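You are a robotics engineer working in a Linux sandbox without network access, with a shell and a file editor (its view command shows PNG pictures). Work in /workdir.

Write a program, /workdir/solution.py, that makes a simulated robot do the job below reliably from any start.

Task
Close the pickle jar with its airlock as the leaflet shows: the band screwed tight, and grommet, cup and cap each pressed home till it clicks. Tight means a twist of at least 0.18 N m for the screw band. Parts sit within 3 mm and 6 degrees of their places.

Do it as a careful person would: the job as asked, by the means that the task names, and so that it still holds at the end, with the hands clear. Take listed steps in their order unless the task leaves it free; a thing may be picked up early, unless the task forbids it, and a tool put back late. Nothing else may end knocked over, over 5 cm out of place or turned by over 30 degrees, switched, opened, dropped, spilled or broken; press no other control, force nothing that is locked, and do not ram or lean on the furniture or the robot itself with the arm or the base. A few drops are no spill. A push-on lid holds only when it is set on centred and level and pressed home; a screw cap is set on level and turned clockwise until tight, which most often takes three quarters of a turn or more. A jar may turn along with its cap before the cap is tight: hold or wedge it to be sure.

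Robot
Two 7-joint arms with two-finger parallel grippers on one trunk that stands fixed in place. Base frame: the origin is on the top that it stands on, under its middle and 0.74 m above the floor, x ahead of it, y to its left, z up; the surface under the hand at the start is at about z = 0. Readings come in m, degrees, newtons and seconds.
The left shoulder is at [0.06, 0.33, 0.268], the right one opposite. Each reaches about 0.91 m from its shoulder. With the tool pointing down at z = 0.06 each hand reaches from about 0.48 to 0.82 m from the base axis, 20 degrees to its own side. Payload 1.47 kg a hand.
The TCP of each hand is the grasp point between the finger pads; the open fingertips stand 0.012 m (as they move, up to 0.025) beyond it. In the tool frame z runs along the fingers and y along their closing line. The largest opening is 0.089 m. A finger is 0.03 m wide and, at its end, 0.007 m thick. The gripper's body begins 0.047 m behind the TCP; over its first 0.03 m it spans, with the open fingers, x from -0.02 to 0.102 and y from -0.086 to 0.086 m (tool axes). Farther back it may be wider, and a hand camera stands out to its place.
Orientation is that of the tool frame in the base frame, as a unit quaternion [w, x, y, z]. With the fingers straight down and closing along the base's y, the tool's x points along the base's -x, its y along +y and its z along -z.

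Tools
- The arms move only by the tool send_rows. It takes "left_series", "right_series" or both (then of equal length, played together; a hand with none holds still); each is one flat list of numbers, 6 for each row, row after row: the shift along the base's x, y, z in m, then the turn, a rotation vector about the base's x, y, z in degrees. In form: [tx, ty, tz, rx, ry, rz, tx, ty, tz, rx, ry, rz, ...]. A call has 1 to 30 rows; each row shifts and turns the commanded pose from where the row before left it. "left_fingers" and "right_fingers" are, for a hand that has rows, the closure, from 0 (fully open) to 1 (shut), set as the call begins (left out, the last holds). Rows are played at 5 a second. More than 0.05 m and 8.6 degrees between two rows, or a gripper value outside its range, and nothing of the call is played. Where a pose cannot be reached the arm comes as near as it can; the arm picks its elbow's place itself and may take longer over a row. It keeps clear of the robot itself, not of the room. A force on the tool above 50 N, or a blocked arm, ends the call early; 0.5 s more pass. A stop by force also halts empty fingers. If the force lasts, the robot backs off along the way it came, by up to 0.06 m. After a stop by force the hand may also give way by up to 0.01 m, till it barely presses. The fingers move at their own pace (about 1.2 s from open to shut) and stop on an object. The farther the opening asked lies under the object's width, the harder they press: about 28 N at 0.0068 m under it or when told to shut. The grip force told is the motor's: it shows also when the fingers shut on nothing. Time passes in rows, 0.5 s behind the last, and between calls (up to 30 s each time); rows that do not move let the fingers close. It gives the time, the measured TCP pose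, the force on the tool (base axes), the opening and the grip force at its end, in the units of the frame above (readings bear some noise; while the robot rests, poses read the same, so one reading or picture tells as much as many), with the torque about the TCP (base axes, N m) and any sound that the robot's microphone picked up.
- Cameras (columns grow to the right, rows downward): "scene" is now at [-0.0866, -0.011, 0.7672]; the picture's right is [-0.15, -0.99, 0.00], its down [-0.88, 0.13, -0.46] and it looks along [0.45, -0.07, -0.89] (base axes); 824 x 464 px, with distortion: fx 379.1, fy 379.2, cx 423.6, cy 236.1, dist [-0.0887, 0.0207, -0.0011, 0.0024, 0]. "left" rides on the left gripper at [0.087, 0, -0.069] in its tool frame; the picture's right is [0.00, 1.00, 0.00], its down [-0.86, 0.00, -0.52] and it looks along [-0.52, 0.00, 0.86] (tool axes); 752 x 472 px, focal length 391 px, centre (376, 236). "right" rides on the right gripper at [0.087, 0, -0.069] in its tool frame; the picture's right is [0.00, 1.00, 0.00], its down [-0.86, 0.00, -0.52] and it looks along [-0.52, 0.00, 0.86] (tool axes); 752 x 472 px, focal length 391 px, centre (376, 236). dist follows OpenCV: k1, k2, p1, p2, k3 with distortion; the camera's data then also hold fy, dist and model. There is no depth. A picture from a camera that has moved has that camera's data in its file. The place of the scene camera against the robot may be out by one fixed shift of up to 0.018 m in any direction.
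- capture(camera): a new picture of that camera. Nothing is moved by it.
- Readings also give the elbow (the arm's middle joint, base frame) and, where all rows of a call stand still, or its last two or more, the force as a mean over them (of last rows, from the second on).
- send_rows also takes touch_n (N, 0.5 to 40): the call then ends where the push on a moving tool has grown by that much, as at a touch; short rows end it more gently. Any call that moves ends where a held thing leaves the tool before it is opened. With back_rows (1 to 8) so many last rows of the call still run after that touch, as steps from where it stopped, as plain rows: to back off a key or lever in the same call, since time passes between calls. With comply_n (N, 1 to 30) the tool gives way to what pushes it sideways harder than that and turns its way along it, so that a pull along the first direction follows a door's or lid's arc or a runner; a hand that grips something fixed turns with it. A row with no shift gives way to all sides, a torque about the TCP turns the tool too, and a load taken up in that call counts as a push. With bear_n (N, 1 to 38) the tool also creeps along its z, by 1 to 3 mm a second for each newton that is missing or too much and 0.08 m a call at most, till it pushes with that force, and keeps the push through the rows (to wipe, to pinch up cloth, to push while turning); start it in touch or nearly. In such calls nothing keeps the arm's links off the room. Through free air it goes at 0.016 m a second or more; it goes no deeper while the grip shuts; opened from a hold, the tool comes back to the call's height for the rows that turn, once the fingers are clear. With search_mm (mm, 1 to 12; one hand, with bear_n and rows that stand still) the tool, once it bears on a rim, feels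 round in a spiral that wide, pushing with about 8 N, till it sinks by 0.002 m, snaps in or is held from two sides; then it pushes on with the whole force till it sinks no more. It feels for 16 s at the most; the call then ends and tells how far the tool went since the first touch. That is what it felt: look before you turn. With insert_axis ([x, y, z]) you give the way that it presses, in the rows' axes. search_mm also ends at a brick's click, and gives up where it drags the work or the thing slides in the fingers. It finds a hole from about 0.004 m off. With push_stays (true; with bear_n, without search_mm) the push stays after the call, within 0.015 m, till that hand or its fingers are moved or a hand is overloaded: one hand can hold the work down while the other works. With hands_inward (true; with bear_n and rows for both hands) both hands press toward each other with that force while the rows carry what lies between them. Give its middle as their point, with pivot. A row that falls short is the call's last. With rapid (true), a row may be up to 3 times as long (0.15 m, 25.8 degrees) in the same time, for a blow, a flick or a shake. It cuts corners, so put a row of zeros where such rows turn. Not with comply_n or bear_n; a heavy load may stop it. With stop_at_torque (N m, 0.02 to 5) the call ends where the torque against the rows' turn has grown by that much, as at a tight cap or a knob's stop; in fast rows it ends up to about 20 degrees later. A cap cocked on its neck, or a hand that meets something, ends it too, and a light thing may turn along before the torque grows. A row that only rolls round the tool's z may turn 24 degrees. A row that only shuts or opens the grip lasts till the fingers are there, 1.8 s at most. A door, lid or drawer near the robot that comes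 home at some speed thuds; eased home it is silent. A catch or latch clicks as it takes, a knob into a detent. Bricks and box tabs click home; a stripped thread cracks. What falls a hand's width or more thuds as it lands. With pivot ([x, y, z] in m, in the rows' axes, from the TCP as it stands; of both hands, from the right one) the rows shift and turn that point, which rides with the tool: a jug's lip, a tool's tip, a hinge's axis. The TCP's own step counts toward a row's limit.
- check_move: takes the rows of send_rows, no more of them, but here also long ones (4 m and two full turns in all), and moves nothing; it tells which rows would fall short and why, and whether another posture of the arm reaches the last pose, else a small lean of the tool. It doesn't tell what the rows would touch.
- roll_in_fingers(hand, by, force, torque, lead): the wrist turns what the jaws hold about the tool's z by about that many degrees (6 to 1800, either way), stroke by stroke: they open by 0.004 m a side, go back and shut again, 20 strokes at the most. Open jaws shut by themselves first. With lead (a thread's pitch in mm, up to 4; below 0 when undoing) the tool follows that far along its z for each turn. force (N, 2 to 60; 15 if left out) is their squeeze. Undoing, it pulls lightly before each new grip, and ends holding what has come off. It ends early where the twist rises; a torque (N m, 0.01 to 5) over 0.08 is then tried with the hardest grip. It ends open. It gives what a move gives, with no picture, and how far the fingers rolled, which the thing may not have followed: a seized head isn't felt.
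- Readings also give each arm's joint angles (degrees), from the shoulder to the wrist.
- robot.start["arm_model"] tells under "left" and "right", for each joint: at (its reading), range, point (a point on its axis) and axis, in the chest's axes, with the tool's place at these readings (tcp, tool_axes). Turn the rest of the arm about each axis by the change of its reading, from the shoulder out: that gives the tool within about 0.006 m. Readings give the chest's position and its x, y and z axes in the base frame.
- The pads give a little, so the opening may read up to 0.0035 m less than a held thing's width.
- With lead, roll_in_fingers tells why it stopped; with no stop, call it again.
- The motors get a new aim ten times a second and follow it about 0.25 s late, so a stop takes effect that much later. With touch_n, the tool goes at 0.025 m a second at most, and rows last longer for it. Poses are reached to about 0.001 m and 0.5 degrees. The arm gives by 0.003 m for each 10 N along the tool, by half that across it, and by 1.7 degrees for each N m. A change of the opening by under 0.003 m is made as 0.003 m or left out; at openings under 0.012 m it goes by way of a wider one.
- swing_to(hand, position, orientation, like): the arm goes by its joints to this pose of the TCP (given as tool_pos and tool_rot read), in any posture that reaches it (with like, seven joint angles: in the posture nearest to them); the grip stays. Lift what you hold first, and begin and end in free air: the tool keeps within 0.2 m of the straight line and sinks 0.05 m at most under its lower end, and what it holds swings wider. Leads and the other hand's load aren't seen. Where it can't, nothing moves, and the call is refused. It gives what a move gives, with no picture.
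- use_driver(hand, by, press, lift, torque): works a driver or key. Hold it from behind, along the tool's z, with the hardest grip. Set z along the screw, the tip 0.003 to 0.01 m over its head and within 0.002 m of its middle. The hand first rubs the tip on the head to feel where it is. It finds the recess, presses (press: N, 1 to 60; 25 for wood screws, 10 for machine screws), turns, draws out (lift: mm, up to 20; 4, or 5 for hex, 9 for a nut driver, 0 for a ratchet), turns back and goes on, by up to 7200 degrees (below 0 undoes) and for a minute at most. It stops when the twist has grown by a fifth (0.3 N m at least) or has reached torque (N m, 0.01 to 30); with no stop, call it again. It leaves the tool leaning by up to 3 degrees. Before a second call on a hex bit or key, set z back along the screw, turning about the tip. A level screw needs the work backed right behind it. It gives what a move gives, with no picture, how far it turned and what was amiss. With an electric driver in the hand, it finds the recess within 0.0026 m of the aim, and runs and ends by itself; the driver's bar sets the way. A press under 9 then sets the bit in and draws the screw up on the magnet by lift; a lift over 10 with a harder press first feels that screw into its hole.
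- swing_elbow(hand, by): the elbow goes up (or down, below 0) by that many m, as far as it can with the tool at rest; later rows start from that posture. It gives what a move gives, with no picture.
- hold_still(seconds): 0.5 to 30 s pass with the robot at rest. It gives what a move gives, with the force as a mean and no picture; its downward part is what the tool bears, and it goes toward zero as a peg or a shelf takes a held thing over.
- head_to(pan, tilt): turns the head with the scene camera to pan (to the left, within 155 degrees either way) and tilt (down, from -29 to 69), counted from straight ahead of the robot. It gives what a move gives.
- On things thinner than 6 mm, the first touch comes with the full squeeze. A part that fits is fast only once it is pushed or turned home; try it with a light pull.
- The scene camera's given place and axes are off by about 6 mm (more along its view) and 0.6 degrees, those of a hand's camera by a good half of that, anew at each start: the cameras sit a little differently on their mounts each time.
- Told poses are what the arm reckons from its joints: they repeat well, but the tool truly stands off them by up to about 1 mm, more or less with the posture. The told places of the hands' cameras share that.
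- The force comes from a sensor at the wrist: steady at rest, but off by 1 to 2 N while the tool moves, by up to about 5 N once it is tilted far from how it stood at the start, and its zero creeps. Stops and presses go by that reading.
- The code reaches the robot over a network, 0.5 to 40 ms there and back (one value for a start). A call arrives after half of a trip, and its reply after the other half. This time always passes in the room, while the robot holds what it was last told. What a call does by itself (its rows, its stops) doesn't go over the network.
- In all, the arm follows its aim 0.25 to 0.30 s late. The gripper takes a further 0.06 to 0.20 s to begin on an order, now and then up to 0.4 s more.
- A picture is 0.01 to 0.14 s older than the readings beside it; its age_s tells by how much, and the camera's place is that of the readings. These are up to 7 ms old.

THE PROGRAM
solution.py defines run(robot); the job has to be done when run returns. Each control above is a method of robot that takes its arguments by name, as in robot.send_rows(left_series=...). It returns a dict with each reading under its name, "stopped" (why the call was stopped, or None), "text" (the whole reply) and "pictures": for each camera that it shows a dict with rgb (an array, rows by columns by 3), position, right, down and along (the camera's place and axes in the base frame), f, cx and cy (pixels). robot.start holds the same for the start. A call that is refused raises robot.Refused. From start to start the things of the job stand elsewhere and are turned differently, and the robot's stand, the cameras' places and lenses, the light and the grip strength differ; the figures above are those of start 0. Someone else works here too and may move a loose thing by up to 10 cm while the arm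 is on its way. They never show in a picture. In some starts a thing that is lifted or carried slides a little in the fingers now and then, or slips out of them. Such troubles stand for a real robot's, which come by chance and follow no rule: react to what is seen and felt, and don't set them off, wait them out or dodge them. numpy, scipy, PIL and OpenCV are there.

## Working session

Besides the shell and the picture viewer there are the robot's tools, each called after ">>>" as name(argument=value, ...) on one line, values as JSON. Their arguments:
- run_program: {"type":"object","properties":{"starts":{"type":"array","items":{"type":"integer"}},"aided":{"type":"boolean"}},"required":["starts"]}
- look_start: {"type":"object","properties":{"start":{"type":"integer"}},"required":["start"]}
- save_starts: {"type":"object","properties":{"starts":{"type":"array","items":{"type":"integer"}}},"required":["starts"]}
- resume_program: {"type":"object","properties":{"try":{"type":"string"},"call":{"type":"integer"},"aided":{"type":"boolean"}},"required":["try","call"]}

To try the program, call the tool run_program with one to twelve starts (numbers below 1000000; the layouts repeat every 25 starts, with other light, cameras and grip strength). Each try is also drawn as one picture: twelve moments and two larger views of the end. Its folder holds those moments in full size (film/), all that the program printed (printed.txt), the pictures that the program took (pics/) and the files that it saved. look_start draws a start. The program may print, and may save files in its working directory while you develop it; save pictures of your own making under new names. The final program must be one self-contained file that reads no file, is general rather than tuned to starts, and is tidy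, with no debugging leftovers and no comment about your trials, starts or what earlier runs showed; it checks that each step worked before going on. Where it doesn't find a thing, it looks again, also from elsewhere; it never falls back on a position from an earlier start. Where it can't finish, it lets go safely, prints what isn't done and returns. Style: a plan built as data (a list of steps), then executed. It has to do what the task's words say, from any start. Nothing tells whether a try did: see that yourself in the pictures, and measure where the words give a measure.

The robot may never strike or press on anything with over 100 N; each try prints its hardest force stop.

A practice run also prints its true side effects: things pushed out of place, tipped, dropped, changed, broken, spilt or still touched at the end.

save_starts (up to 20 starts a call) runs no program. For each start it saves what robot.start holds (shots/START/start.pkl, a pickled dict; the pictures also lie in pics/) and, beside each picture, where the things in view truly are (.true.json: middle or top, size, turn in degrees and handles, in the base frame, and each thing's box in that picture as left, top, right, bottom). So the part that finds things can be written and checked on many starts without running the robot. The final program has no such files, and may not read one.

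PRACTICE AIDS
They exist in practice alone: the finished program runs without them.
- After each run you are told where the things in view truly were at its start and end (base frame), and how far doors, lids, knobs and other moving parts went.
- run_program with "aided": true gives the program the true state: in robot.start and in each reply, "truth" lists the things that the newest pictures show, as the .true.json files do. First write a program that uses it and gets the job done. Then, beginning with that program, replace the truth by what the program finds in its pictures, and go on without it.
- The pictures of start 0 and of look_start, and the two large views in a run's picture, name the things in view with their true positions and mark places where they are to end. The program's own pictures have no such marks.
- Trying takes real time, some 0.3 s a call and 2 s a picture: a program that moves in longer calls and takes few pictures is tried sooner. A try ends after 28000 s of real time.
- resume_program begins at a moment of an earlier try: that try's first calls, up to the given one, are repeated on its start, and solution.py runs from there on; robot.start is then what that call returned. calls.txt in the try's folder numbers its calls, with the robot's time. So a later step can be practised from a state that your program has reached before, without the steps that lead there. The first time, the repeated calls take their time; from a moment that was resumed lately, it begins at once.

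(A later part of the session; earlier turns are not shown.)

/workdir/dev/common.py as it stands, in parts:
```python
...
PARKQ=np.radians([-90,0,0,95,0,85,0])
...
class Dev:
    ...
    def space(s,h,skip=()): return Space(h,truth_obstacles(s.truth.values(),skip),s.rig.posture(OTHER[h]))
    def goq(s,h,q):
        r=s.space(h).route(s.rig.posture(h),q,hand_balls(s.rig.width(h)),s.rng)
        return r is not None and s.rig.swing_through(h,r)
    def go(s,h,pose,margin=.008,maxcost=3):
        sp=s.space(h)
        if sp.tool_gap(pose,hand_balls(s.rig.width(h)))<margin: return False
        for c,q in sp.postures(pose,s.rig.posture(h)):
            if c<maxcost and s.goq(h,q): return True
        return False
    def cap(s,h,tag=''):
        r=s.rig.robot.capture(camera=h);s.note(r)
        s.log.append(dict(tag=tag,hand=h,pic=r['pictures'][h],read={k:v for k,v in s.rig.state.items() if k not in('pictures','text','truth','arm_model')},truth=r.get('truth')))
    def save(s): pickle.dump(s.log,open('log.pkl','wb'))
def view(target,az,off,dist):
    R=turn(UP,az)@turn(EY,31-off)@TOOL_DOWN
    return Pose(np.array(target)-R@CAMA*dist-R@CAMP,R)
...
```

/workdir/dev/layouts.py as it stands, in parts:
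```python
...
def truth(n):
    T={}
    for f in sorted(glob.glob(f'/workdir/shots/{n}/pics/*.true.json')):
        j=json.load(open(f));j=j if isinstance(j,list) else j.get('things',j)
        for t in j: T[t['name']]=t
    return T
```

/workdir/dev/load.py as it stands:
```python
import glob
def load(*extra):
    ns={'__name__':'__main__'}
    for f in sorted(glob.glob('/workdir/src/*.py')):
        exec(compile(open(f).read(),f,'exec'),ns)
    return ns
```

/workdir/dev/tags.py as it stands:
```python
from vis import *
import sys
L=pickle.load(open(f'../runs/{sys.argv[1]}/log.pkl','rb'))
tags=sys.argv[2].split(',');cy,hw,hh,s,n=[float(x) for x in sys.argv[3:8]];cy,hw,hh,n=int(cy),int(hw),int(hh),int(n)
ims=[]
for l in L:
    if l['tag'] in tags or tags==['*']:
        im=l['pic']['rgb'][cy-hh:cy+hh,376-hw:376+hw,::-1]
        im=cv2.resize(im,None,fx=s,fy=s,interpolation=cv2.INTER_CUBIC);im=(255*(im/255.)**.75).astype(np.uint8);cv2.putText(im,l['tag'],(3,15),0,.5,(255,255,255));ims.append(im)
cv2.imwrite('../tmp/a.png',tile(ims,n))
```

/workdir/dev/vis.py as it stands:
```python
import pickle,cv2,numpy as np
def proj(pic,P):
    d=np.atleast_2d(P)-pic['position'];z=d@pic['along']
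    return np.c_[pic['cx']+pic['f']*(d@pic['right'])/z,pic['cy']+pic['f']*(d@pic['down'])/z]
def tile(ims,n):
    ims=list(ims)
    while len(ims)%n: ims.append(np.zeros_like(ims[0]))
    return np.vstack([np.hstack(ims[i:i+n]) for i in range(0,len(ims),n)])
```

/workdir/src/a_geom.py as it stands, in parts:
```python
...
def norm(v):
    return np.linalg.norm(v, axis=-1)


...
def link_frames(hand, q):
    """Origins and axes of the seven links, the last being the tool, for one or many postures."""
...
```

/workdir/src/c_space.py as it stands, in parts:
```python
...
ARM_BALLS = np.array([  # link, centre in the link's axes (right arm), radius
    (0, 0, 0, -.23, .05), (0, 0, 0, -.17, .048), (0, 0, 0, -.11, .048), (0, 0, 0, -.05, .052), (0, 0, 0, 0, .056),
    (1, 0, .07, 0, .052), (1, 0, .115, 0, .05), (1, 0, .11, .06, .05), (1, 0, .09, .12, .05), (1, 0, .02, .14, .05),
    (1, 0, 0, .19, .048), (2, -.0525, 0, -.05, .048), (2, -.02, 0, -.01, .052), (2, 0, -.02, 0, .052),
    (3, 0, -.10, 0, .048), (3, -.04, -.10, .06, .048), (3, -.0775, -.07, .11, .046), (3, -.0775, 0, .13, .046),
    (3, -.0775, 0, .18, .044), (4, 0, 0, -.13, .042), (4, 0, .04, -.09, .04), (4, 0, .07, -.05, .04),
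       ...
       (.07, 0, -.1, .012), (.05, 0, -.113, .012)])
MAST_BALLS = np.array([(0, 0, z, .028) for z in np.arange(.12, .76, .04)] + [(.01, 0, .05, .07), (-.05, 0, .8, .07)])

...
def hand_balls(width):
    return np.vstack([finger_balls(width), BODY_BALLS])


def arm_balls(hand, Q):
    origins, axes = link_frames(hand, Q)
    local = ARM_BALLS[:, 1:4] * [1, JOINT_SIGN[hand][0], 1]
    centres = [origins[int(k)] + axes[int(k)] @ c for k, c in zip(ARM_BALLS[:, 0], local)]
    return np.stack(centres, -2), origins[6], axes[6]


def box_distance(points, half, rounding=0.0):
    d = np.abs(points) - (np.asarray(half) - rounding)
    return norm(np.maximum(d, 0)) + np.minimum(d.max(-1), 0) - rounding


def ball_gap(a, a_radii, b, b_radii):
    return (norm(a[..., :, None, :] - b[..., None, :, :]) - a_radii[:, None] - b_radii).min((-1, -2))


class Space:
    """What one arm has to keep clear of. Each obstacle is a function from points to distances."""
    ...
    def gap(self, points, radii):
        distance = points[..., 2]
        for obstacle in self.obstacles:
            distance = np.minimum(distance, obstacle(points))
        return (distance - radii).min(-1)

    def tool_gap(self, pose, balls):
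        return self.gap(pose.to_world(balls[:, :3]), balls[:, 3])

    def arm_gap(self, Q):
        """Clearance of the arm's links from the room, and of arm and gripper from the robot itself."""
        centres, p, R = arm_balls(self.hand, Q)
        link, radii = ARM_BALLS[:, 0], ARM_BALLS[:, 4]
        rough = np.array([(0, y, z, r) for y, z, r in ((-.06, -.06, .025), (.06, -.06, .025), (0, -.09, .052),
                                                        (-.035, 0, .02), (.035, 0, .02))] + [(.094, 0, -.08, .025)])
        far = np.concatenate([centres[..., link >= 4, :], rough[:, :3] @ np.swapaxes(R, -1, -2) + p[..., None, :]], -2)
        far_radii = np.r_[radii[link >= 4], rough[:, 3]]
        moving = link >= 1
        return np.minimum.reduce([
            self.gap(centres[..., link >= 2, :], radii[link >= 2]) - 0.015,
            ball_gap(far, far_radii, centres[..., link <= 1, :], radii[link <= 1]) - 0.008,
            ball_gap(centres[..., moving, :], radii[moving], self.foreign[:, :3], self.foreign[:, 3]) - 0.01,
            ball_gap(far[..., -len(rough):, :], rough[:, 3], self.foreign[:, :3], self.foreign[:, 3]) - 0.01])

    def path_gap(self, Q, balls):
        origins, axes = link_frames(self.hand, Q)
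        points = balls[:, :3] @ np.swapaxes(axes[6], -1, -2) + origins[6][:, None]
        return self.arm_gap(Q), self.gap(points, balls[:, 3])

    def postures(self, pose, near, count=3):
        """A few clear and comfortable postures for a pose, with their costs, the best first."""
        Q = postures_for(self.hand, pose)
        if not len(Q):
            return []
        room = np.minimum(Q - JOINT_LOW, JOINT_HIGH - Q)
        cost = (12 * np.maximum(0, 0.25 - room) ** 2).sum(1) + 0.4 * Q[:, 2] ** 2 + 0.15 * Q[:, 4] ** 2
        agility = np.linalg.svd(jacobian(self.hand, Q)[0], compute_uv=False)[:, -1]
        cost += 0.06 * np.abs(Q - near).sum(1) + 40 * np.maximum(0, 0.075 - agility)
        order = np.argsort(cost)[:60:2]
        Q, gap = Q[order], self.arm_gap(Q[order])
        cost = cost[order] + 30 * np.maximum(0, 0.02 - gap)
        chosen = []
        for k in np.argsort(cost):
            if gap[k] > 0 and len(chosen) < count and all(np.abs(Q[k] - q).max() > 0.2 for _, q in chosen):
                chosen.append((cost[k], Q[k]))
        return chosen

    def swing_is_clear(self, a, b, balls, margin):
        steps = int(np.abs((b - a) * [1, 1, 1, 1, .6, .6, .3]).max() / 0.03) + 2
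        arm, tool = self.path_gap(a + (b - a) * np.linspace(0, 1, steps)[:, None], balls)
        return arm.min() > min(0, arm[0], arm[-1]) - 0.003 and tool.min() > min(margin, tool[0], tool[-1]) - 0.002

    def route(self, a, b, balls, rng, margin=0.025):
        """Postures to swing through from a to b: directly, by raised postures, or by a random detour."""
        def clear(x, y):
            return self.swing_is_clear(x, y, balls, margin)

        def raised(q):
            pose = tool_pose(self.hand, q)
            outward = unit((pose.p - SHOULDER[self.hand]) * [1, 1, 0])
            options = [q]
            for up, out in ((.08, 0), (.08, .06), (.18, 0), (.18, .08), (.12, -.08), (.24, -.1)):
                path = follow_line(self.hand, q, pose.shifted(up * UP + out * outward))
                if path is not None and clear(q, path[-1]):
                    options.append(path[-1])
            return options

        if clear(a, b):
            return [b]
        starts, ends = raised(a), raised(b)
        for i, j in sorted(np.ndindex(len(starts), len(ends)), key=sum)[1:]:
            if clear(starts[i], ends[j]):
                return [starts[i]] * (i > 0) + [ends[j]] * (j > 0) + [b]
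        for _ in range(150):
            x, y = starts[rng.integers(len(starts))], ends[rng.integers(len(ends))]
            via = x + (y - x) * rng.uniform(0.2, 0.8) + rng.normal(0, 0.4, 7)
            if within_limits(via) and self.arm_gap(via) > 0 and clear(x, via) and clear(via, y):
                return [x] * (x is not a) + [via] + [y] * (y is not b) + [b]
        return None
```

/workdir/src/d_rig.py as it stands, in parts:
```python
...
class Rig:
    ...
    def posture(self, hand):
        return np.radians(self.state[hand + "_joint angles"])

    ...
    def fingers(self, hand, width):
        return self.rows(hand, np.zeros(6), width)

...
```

View /workdir/tmp/a.png

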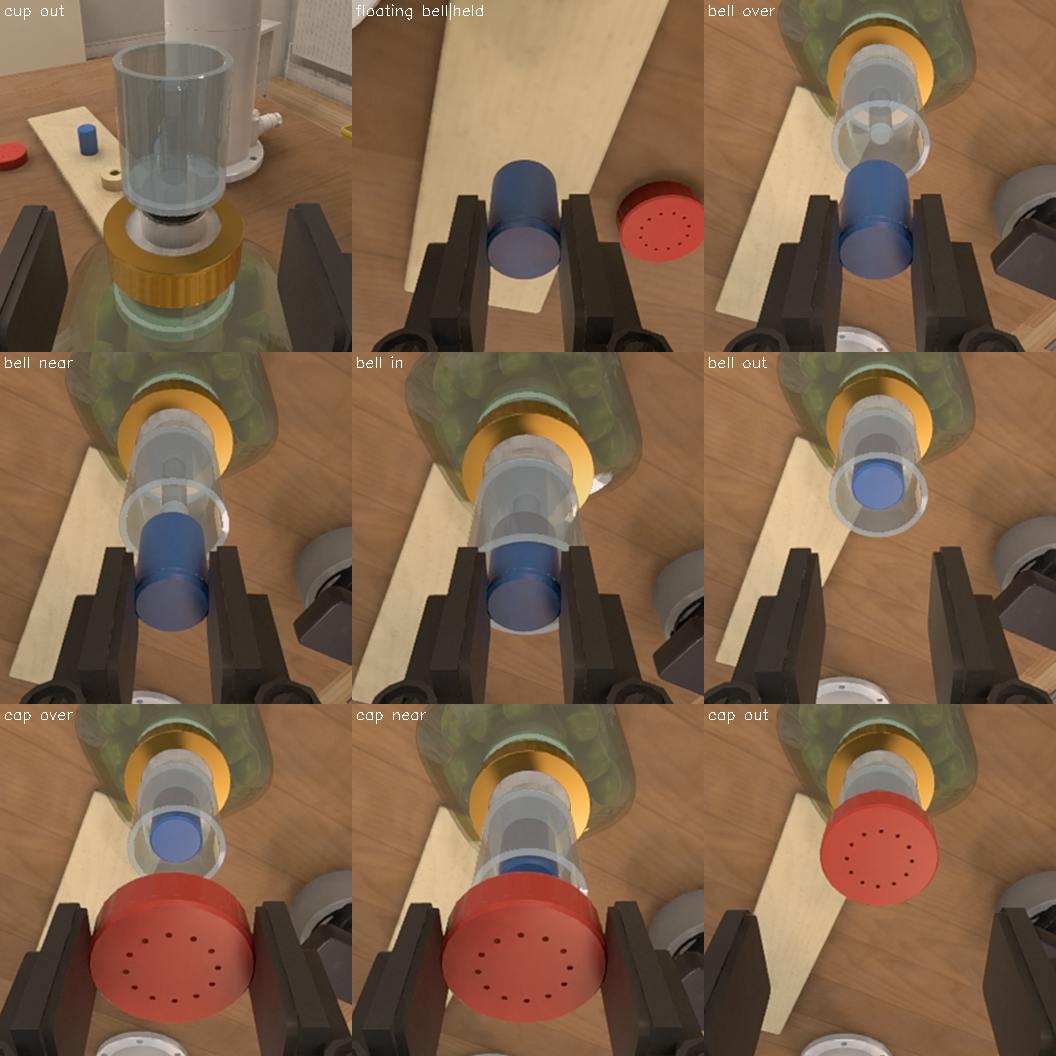

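```bash
cd /workdir
cd dev; python3 - <<'EOF'
from common import *
from vis import *
for n in range(0,25,3):
    s=pickle.load(open(f'../shots/{n}/start.pkl','rb'));print(n,s['left_tool_pos'],s['right_tool_pos'],s['left_width'],s['pictures']['left']['f'],s['pictures']['right']['f'])
L=pickle.load(open('../runs/011_start0/log.pkl','rb'))
ims=[]
for l in L:
    if l['hand']=='right' and l['tag'] in('w|0.055','w|0.02'):
        x0=210 if l['tag']=='w|0.055' else 270
        im=l['pic']['rgb'][260:472,x0:x0+130,::-1];im=cv2.resize(im,None,fx=4.5,fy=4.5,interpolation=cv2.INTER_CUBIC);ims.append((255*(im/255.)**.55).astype(np.uint8))
cv2.imwrite('../tmp/a.png',tile(ims,2))
EOF
```

```text
0 [0.3889, -0.049, 0.2852] [0.3493, -0.5371, 0.3401] 0.0888 391.1 391.1
3 [0.3192, -0.0301, 0.3748] [0.0685, -0.7302, 0.3647] 0.0889 391.1 391.1
6 [0.3874, -0.0575, 0.2982] [0.3701, -0.4017, 0.3519] 0.0887 391.1 391.1
9 [0.4621, -0.0259, 0.2977] [0.3055, -0.4261, 0.2876] 0.0888 391.1 391.1
12 [0.4632, -0.0024, 0.2937] [0.4012, -0.5, 0.2982] 0.0889 391.1 391.1
15 [0.3593, 0.1569, 0.3697] [0.3443, -0.1865, 0.3826] 0.0889 391.1 391.1
18 [0.3891, -0.0422, 0.3319] [0.4363, -0.47, 0.3803] 0.0888 391.1 391.1
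21 [0.3858, -0.0679, 0.3191] [0.3684, -0.4226, 0.326] 0.0888 391.1 391.1
24 [0.4624, -0.0202, 0.3634] [0.0685, -0.7304, 0.2869] 0.0888 391.1 391.1
```

View /workdir/tmp/a.png

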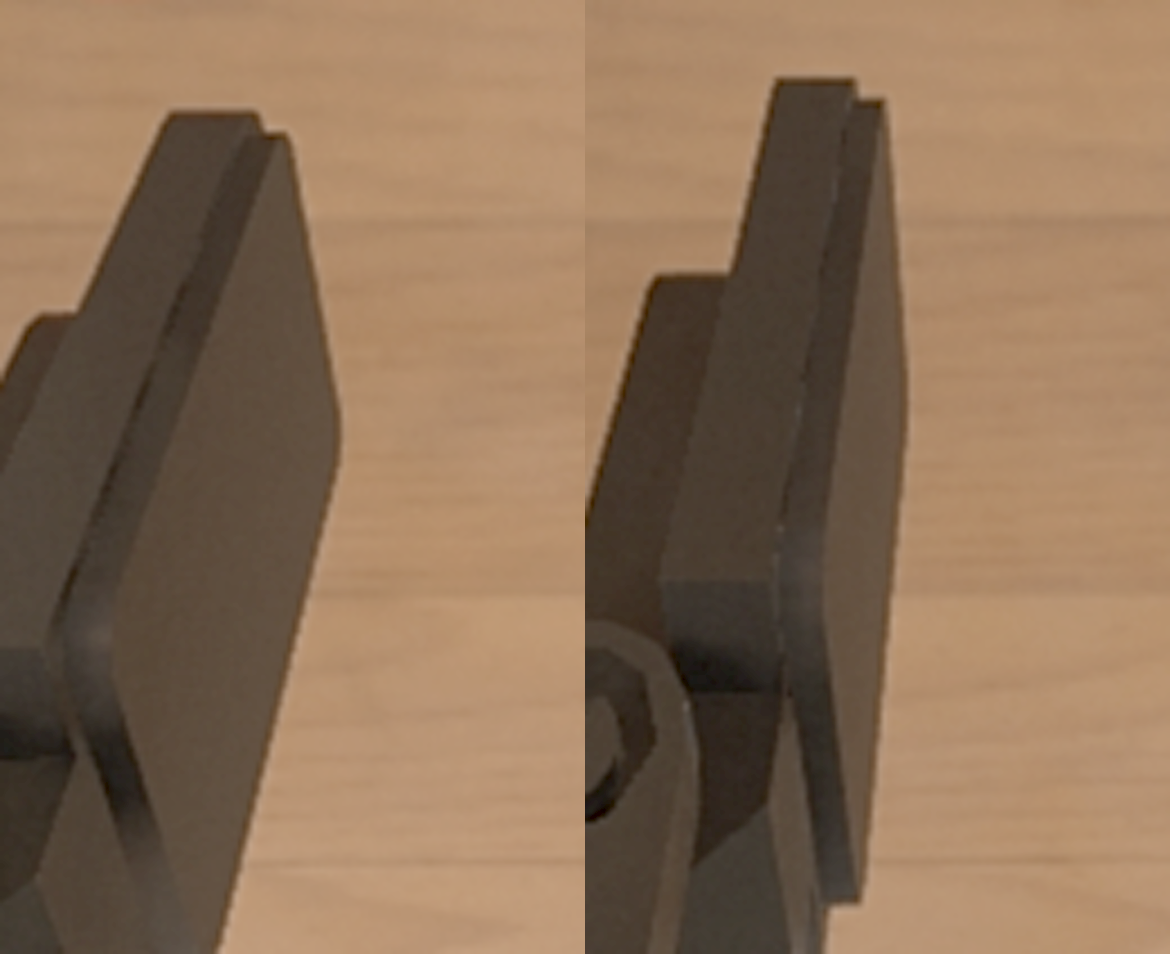

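```bash
cd /workdir/dev; python3 - <<'EOF'
from common import *
np.set_printoptions(linewidth=200,suppress=True,precision=3)
h='right';sp=Space(h,[],PARKQ)
for tag,q in (('ok',[69,53,-23,52,-9,158,148]),('no',[66,55,-17,50,-14,165,153]),('ok',[84,-65,-28,160,140,-69,97]),('no',[90,-69,-31,161,144,-78,106]),('no',[96,-73,-33,162,148,-88,114]),('ok',[101,-65,-71,163,115,-71,112]),('ok',[46.9,-45.2,-46.4,167.8,140.9,-54.5,-84.1])):
    q=np.radians(q);c,p,R=arm_balls(h,q);B=hand_balls(.06);P=B[:,:3]@R.T+p
    D=norm(P[:,None]-c[None])-B[:,3:4]-ARM_BALLS[:,4]
    print(tag,'gap',round(float(sp.arm_gap(q)),3),'hand vs link',[round(D[:,ARM_BALLS[:,0]==k].min()*1000) for k in range(5)], 'flange vs link',[round((norm(c[-2:,None]-c[None])-.042-ARM_BALLS[:,4])[:,ARM_BALLS[:,0]==k].min()*1000) for k in range(5)],p)
EOF
```

```text
ok gap 0.075 hand vs link [302, 170, 80, 9, 15] flange vs link [455, 318, 208, 70, 29] [ 0.291 -0.028  0.307]
no gap 0.073 hand vs link [298, 155, 54, -13, -2] flange vs link [450, 308, 196, 58, 26] [ 0.286 -0.031  0.322]
ok gap 0.011 hand vs link [19, 78, 196, 98, 45] flange vs link [72, 130, 187, 38, 1] [ 0.242 -0.28   0.211]
no gap -0.009 hand vs link [-1, 58, 168, 77, 38] flange vs link [63, 116, 177, 25, -10] [ 0.207 -0.3    0.203]
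no gap -0.03 hand vs link [-22, 40, 140, 53, 22] flange vs link [60, 103, 163, 12, -22] [ 0.177 -0.327  0.204]
ok gap 0.043 hand vs link [51, 143, 211, 88, 49] flange vs link [98, 145, 192, 35, -1] [ 0.256 -0.322  0.082]
ok gap 0.027 hand vs link [25, 92, 225, 127, 73] flange vs link [39, 111, 192, 60, 19] [ 0.182 -0.39   0.102]
```

```bash
cd /workdir; df -h . | tail -1; du -sh runs; ls runs/024_start0/pics | head -4; python3 - <<'EOF'
s=open('src/c_space.py').read()
old=s[s.index("    def arm_gap"):s.index("    def path_gap")]
new='''    def arm_gap(self, Q):
        """Clearance of the arm's links from the room, and of arm and gripper from the robot itself."""
        centres, p, R = arm_balls(self.hand, Q)
        link, radii = ARM_BALLS[:, 0], ARM_BALLS[:, 4]
        gripper = ROUGH_HAND[:, :3] @ np.swapaxes(R, -1, -2) + p[..., None, :]

        def links(first, last):
            chosen = (link >= first) & (link <= last)
            return centres[..., chosen, :], radii[chosen]

        hand, foreign = (gripper, ROUGH_HAND[:, 3]), (self.foreign[:, :3], self.foreign[:, 3])
        return np.minimum.reduce([
            self.gap(*links(2, 5)) - 0.015,
            ball_gap(*links(4, 5), *links(0, 1)) - 0.008,
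            ball_gap(*hand, *links(0, 1)) - 0.008,
            ball_gap(*hand, *links(3, 4)) - 0.008,
            ball_gap(*links(1, 5), *foreign) - 0.01,
            ball_gap(*hand, *foreign) - 0.01])

'''
s=s.replace(old,new)
s=s.replace("MAST_BALLS =","""ROUGH_HAND = np.array([(0, -.06, -.06, .025), (0, .06, -.06, .025), (0, 0, -.09, .052), (0, -.035, 0, .02),
                       (0, .035, 0, .02), (.094, 0, -.08, .025)])
MAST_BALLS =""")
old=s[s.index("    def path_gap"):s.index("    def postures")]
new='''    def path_gaps(self, Q, balls):
        """Clearance of the arm, clearance of the hand, and the TCP's place at each posture."""
        origins, axes = link_frames(self.hand, Q)
        points = balls[:, :3] @ np.swapaxes(axes[6], -1, -2) + origins[6][:, None]
        return self.arm_gap(Q), self.gap(points, balls[:, 3]), origins[6]

'''
s=s.replace(old,new)
old=s[s.index("    def swing_is_clear"):s.index("        def raised")]
new='''    def route(self, a, b, balls, rng, margin=0.025):
        """Postures to swing through from a to b: directly, by raised postures, or by a random detour."""
        end_arm, end_tool, end_place = self.path_gaps(np.array([a, b]), balls)

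        def clear(x, y):
            steps = int(np.abs((y - x) * [1, 1, 1, 1, .6, .6, .3]).max() / 0.03) + 2
            arm, tool, place = self.path_gaps(x + (y - x) * np.linspace(0, 1, steps)[:, None], balls)
            leeway = 0.15 * norm(place[:, None] - end_place)
            return ((arm > np.minimum(0, (end_arm + leeway).min(1)) - 0.003).all()
                    and (tool > np.minimum(margin, (end_tool + leeway).min(1)) - 0.003).all())

'''
s=s.replace(old,new)
open('src/c_space.py','w').write(s)
s=open('dev/common.py').read()
s=s.replace("s.log.append(dict(tag=tag,hand=h,pic=r['pictures'][h],","pic=dict(r['pictures'][h]);pic['png']=cv2.imencode('.png',pic.pop('rgb'))[1]\n        s.log.append(dict(tag=tag,hand=h,pic=pic,")
open('dev/common.py','w').write(s)
EOF
cat >> dev/vis.py <<'EOF'
def loadlog(run):
    import glob
    L=pickle.load(open(glob.glob(f'/workdir/runs/{run}*')[0]+'/log.pkl','rb'))
    for l in L:
        if 'png' in l['pic']: l['pic']['rgb']=cv2.imdecode(l['pic'].pop('png'),1)
    return L
EOF
sed -i "s/^L=pickle.load.*/L=loadlog(sys.argv[1])/" dev/tags.py
cat > solution.py <<'EOF'
import sys
sys.path.insert(0,'/workdir/dev')
from common import *
NAMES=['pickle guard','rubber seal','airlock lid','screw band','rubber grommet','airlock cup','floating bell','vented cap','pickle jar']
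def run(robot):
    d=Dev(robot);rig=d.rig
    true_space=d.space
    unknown=[lambda P:P[...,2]-.15,lambda P:box_distance(P-[.56,0,0],[.2,.5,.267])]
    d.space=lambda h,skip=():Space(h,unknown,rig.posture(OTHER[h]))
    try:
        print('park',d.goq('right',PARKQ))
        for h,ys in (('left',(0,.22,.45)),('right',(-.55,-.33,-.1))):
            for k,y in enumerate(ys):
                ok=d.go(h,view([.29,y,0],0,12,.42));d.cap(h,f'survey|{y}')
                if not ok: print('survey fail',h,y)
                if k==1:
                    rig.fingers(h,.05);d.cap(h,'fingers');rig.fingers(h,OPEN)
            if h=='left': d.goq(h,PARKQ)
        d.space=true_space
        for h in ('right','left'):
            for n in NAMES:
                if n not in d.truth: print('unseen',n);continue
                c=np.array(d.truth[n]['centre'])
                if n=='pickle jar': c=c+[0,0,.07]
                elif (n in NAMES[:4])!=(h=='left'): continue
                sp=d.space(h);o=[]
                for az in range(0,360,30):
                    for off in (10,35):
                        V=view(c,az,off,.19)
                        if sp.tool_gap(V,hand_balls(OPEN))>.015: o+=[(cc,az,off,q) for cc,q in sp.postures(V,rig.posture(h),1)]
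                o.sort(key=lambda x:x[0]);got=[]
                for cc,az,off,q in o:
                    if all(abs((az-g+180)%360-180)>=90 for g in got) and d.goq(h,q):
                        d.cap(h,f'{n}|{off}|{az}');got.append(az)
                        if len(got)==2: break
                if len(got)<2: print(n,got)
            if h=='right': d.goq(h,PARKQ)
    finally: d.save()
EOF
```

```text
/dev/vda        252G  2.1G   80G   3% /
614M	runs
210_right.json
210_right.png
213_right.json
213_right.png
```

>>> run_program(starts=[26,29,34,36,39,43], aided=true)

```text
start 26: the program ran to its end; ended at 118 s after 74 calls; force stops 0; side effects: none; picture: runs/025_start26/film.png
truly, at the start (base frame, m): pickle jar middle [0.169, 0.104, 0.07], turned 92.0 degrees; pickle guard middle [0.2, 0.262, 0.021], turned 148.0 degrees; rubber seal middle [0.212, 0.354, 0.014], turned -93.0 degrees; airlock lid middle [0.216, 0.434, 0.019], turned -93.0 degrees; floating bell middle [0.182, -0.19, 0.026], turned -90.0 degrees; screw band middle [0.22, 0.516, 0.019], turned -93.0 degrees; rubber grommet middle [0.212, -0.037, 0.019], turned 170.0 degrees; airlock cup middle [0.291, -0.064, 0.019], turned 170.0 degrees; vented cap middle [0.195, -0.32, 0.015], turned 122.0 degrees; airlock leaflet middle [0.515, 0.138, 0.133], turned -78.0 degrees; airlock board middle [0.182, -0.155, 0.012], turned -90.0 degrees
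truly, at the end (base frame, m): pickle jar middle [0.169, 0.104, 0.07], turned 92.0 degrees; pickle guard middle [0.2, 0.262, 0.021], turned 148.0 degrees; rubber seal middle [0.212, 0.354, 0.014], turned -93.0 degrees; airlock lid middle [0.216, 0.434, 0.019], turned -93.0 degrees; floating bell middle [0.182, -0.19, 0.026], turned -90.0 degrees; screw band middle [0.22, 0.516, 0.019], turned -93.0 degrees; rubber grommet middle [0.212, -0.037, 0.019], turned 170.0 degrees; airlock cup middle [0.291, -0.064, 0.019], turned 170.0 degrees; vented cap middle [0.195, -0.32, 0.015], turned 122.0 degrees; airlock board middle [0.182, -0.155, 0.012], turned -90.0 degrees; lid board middle [0.214, 0.394, 0.005], turned -93.0 degrees; airlock leaflet middle [0.515, 0.138, 0.133], turned -78.0 degrees
truly, parts that move: vacuum jar lid turns from 0 (shut) to 100 (open) degrees: 0 at the start, 0 to 0 on the way, 0 at the end; vacuum pump knob slides from 0 (shut) to 30 (open) mm: -0 at the start, -0 to -0 on the way, -0 at the end
OFF [-41.  -7.  -7. 103.  -2.  84. -47.] [-90.   0.   0.  95.  -0.  85.   0.] [-78.  -0. -13.  95.   0.  85.   0.]
park True
OFF [-45.  -4.  -5. 106.   5.  76. -16.] [-90.   0.   0.  95.   0.  85.   0.] [-63.   0. -27.  95.   0.  85.   0.]

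start 29: the program ran to its end; ended at 101 s after 72 calls; force stops 0; side effects: none; picture: runs/025_start29/film.png
truly, at the start (base frame, m): pickle jar middle [0.272, -0.146, 0.07], turned 172.0 degrees; pickle guard middle [0.193, -0.02, 0.019], turned 72.0 degrees; rubber seal middle [0.278, 0.016, 0.014], turned 94.0 degrees; airlock lid middle [0.247, 0.16, 0.019], turned -93.0 degrees; floating bell middle [0.232, -0.44, 0.026], turned -90.0 degrees; screw band middle [0.251, 0.242, 0.019], turned -93.0 degrees; rubber grommet middle [0.342, -0.321, 0.009], turned 173.0 degrees; airlock cup middle [0.311, -0.407, 0.019], turned -122.0 degrees; vented cap middle [0.3, -0.557, 0.007], turned 113.0 degrees; airlock board middle [0.232, -0.405, 0.012], turned -90.0 degrees; airlock leaflet middle [0.547, -0.079, 0.133], turned -89.0 degrees; lid board middle [0.245, 0.12, 0.005], turned -93.0 degrees
truly, at the end (base frame, m): pickle jar middle [0.272, -0.146, 0.07], turned 172.0 degrees; pickle guard middle [0.193, -0.02, 0.019], turned 72.0 degrees; rubber seal middle [0.278, 0.016, 0.014], turned 94.0 degrees; airlock lid middle [0.247, 0.16, 0.019], turned -93.0 degrees; floating bell middle [0.232, -0.44, 0.026], turned -90.0 degrees; screw band middle [0.251, 0.242, 0.019], turned -93.0 degrees; rubber grommet middle [0.342, -0.321, 0.009], turned 173.0 degrees; airlock cup middle [0.311, -0.407, 0.019], turned -122.0 degrees; vented cap middle [0.3, -0.557, 0.007], turned 113.0 degrees; airlock leaflet middle [0.547, -0.079, 0.133], turned -89.0 degrees; airlock board middle [0.232, -0.405, 0.012], turned -90.0 degrees; lid board middle [0.245, 0.12, 0.005], turned -93.0 degrees
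park True
OFF [-82.   4.  -9.  76.   1.  99.  -0.] [-43.   1.  -7.  90.   1.  90.   2.] [-59.   1.   8.  90.   0.  90.   2.]

start 34: the program ran to its end; ended at 103 s after 71 calls; force stops 0; side effects: none; picture: runs/025_start34/film.png
truly, at the start (base frame, m): pickle jar middle [0.233, -0.171, 0.07], turned -90.0 degrees; pickle guard middle [0.253, -0.021, 0.021], turned 57.0 degrees; rubber seal middle [0.254, 0.076, 0.014], turned -84.0 degrees; airlock lid middle [0.245, 0.156, 0.019], turned -84.0 degrees; screw band middle [0.236, 0.237, 0.019], turned -84.0 degrees; rubber grommet middle [0.34, -0.276, 0.009], turned 19.0 degrees; airlock cup middle [0.297, -0.329, 0.022], turned -5.0 degrees; airlock leaflet middle [0.521, -0.178, 0.133], turned -99.0 degrees; airlock board middle [0.228, -0.403, 0.012], turned -90.0 degrees; lid board middle [0.249, 0.116, 0.005], turned -84.0 degrees
truly, at the end (base frame, m): pickle jar middle [0.233, -0.171, 0.07], turned -90.0 degrees; pickle guard middle [0.253, -0.021, 0.021], turned 57.0 degrees; rubber seal middle [0.254, 0.076, 0.014], turned -84.0 degrees; airlock lid middle [0.245, 0.156, 0.019], turned -84.0 degrees; floating bell middle [0.228, -0.438, 0.026], turned -90.0 degrees; screw band middle [0.236, 0.237, 0.019], turned -84.0 degrees; rubber grommet middle [0.34, -0.276, 0.009], turned 19.0 degrees; airlock cup middle [0.297, -0.329, 0.022], turned -5.0 degrees; vented cap middle [0.224, -0.547, 0.017], turned -23.0 degrees; airlock leaflet middle [0.521, -0.178, 0.133], turned -99.0 degrees; airlock board middle [0.228, -0.403, 0.012], turned -90.0 degrees; lid board middle [0.249, 0.116, 0.005], turned -84.0 degrees
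park True
OFF [-81.   0.  -9.  95.  -0.  85.  -0.] [-31.  -2.  -8. 106.  -0.  77.   0.] [-52.  -2.  12. 106.   0.  77.   0.]
OFF [-52.  -2.  12. 106.   0.  77.   0.] [ 18.  -3.  -7. 116.  -0.  69.   1.] [  3.  -3.   8. 116.   0.  69.   0.]

start 36: the program ran to its end; ended at 100 s after 74 calls; force stops 0; side effects: none; picture: runs/025_start36/film.png
truly, at the start (base frame, m): pickle jar middle [0.232, -0.162, 0.07], turned -171.0 degrees; pickle guard middle [0.186, -0.044, 0.019], turned 23.0 degrees; rubber seal middle [0.28, -0.016, 0.011], turned -54.0 degrees; airlock lid middle [0.232, 0.145, 0.019], turned -90.0 degrees; screw band middle [0.232, 0.227, 0.019], turned -90.0 degrees; rubber grommet middle [0.254, -0.32, 0.019], turned 164.0 degrees; airlock cup middle [0.318, -0.353, 0.019], turned 152.0 degrees; vented cap middle [0.312, -0.456, 0.007], turned 138.0 degrees; airlock board middle [0.232, -0.405, 0.012], turned -90.0 degrees; airlock leaflet middle [0.542, -0.186, 0.133], turned -99.0 degrees; lid board middle [0.232, 0.105, 0.005], turned -90.0 degrees
truly, at the end (base frame, m): pickle jar middle [0.232, -0.162, 0.07], turned -171.0 degrees; pickle guard middle [0.186, -0.044, 0.019], turned 23.0 degrees; rubber seal middle [0.28, -0.016, 0.011], turned -54.0 degrees; airlock lid middle [0.232, 0.145, 0.019], turned -90.0 degrees; floating bell middle [0.182, -0.576, 0.016], turned 99.0 degrees; screw band middle [0.232, 0.227, 0.019], turned -90.0 degrees; rubber grommet middle [0.254, -0.32, 0.019], turned 164.0 degrees; airlock cup middle [0.318, -0.353, 0.019], turned 152.0 degrees; vented cap middle [0.312, -0.456, 0.007], turned 138.0 degrees; airlock leaflet middle [0.542, -0.186, 0.133], turned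 -99.0 degrees; airlock board middle [0.232, -0.405, 0.012], turned -90.0 degrees; lid board middle [0.232, 0.105, 0.005], turned -90.0 degrees
park True

start 39: the program ran to its end; ended at 118 s after 77 calls; force stops 0; side effects: none; picture: runs/025_start39/film.png
truly, at the start (base frame, m): pickle jar middle [0.238, -0.165, 0.07], turned 89.0 degrees; pickle guard middle [0.146, -0.04, 0.017], turned 147.0 degrees; rubber seal middle [0.194, 0.077, 0.014], turned -88.0 degrees; airlock lid middle [0.192, 0.157, 0.019], turned -88.0 degrees; floating bell middle [0.182, -0.44, 0.026], turned -90.0 degrees; screw band middle [0.189, 0.239, 0.019], turned -88.0 degrees; rubber grommet middle [0.3, -0.312, 0.01], turned -49.0 degrees; airlock cup middle [0.267, -0.336, 0.019], turned -22.0 degrees; vented cap middle [0.172, -0.569, 0.015], turned -113.0 degrees; airlock leaflet middle [0.473, -0.061, 0.133], turned -105.0 degrees; lid board middle [0.193, 0.117, 0.005], turned -88.0 degrees
truly, at the end (base frame, m): pickle jar middle [0.238, -0.165, 0.07], turned 89.0 degrees; pickle guard middle [0.146, -0.04, 0.017], turned 147.0 degrees; rubber seal middle [0.194, 0.077, 0.014], turned -88.0 degrees; airlock lid middle [0.192, 0.157, 0.019], turned -88.0 degrees; floating bell middle [0.182, -0.44, 0.026], turned -90.0 degrees; screw band middle [0.189, 0.239, 0.019], turned -88.0 degrees; rubber grommet middle [0.3, -0.312, 0.01], turned -49.0 degrees; airlock cup middle [0.267, -0.336, 0.019], turned -22.0 degrees; vented cap middle [0.172, -0.569, 0.015], turned -113.0 degrees; airlock leaflet middle [0.473, -0.061, 0.133], turned -105.0 degrees; airlock board middle [0.182, -0.405, 0.012], turned -90.0 degrees; lid board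 middle [0.193, 0.117, 0.005], turned -88.0 degrees
park True
OFF [-42. -14.  -1. 103.  -2.  91. -33.] [-90.   4.  -0.  76.   0.  99.   0.] [-77.   4. -15.  76.   1. 100.  -1.]
OFF [-77.   4. -15.  76.   1. 100.  -1.] [-90.   0.   0.  95.   0.  85.   0.] [-75.   0. -15.  95.   0.  85.  -0.]

start 43: the program ran to its end; ended at 122 s after 82 calls; force stops 0; side effects: none; picture: runs/025_start43/film.png
truly, at the start (base frame, m): pickle jar middle [0.243, -0.153, 0.07], turned -81.0 degrees; pickle guard middle [0.227, -0.047, 0.021], turned 15.0 degrees; rubber seal middle [0.248, 0.064, 0.014], turned -89.0 degrees; airlock lid middle [0.247, 0.144, 0.019], turned -89.0 degrees; floating bell middle [0.17, -0.338, 0.01], turned -85.0 degrees; screw band middle [0.246, 0.226, 0.019], turned -89.0 degrees; rubber grommet middle [0.226, -0.341, 0.019], turned 101.0 degrees; airlock cup middle [0.312, -0.339, 0.019], turned -174.0 degrees; airlock leaflet middle [0.516, -0.035, 0.133], turned -92.0 degrees; lid board middle [0.247, 0.104, 0.005], turned -89.0 degrees; airlock board middle [0.232, -0.405, 0.012], turned -90.0 degrees
truly, at the end (base frame, m): pickle jar middle [0.243, -0.153, 0.07], turned -81.0 degrees; pickle guard middle [0.227, -0.047, 0.021], turned 15.0 degrees; rubber seal middle [0.248, 0.064, 0.014], turned -89.0 degrees; airlock lid middle [0.247, 0.144, 0.019], turned -89.0 degrees; floating bell middle [0.17, -0.338, 0.01], turned -85.0 degrees; screw band middle [0.246, 0.226, 0.019], turned -89.0 degrees; rubber grommet middle [0.226, -0.341, 0.019], turned 101.0 degrees; airlock cup middle [0.312, -0.339, 0.019], turned -174.0 degrees; vented cap middle [0.24, -0.56, 0.017], turned 139.0 degrees; airlock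 leaflet middle [0.516, -0.035, 0.133], turned -92.0 degrees; airlock board middle [0.232, -0.405, 0.012], turned -90.0 degrees; lid board middle [0.247, 0.104, 0.005], turned -89.0 degrees
park True
REFUSED [ -4. -30.  -5. 165.   1.  48.  52.] [ 30. -56.  -5. 179. -15.  76. 154.] [ 0.181 -0.318  0.101] it found no way there; nothing moved
REFUSED [ 14. -43.  -5. 172.  -7.  62. 103.] [ 30. -56.  -5. 179. -15.  76. 154.] [ 0.181 -0.318  0.101] it found no way there; nothing moved
REFUSED [ 22. -50.  -4. 176. -11.  69. 129.] [ 30. -56.  -5. 179. -15.  76. 154.] [ 0.181 -0.318  0.101] it found no way there; nothing moved
REFUSED [ 25. -54.  -3. 177. -12.  73. 141.] [ 30. -56.  -5. 179. -15.  76. 154.] [ 0.181 -0.318  0.101] it found no way there; nothing moved
```

```bash
ls /workdir/runs
```

```text
002_start1
004_start0
005_start0
006_start0
007_start0
008_start0
009_start0
010_start0
011_start0
012_start0
013_start0
014_start0
015_start0
016_start0
017_start0
018_start0
019_start0
020_start0
021_start0
022_start0
023_start0
024_start0
025_start26
025_start29
025_start34
025_start36
025_start39
025_start43
```

```bash
cd /workdir/dev
python3 - <<'EOF'
from vis import *
ims=[]
for s,tags in ((26,('survey|0.22','survey|-0.1')),(34,('survey|0','survey|-0.33')),(39,('survey|0','survey|-0.55'))):
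    L=loadlog(f'025_start{s}')
    for l in L:
        if l['tag'] in tags: ims.append(l['pic']['rgb'][:,:,::-1])
cv2.imwrite('../tmp/a.png',tile(ims,2))
EOF
```

```text
(no output)
```

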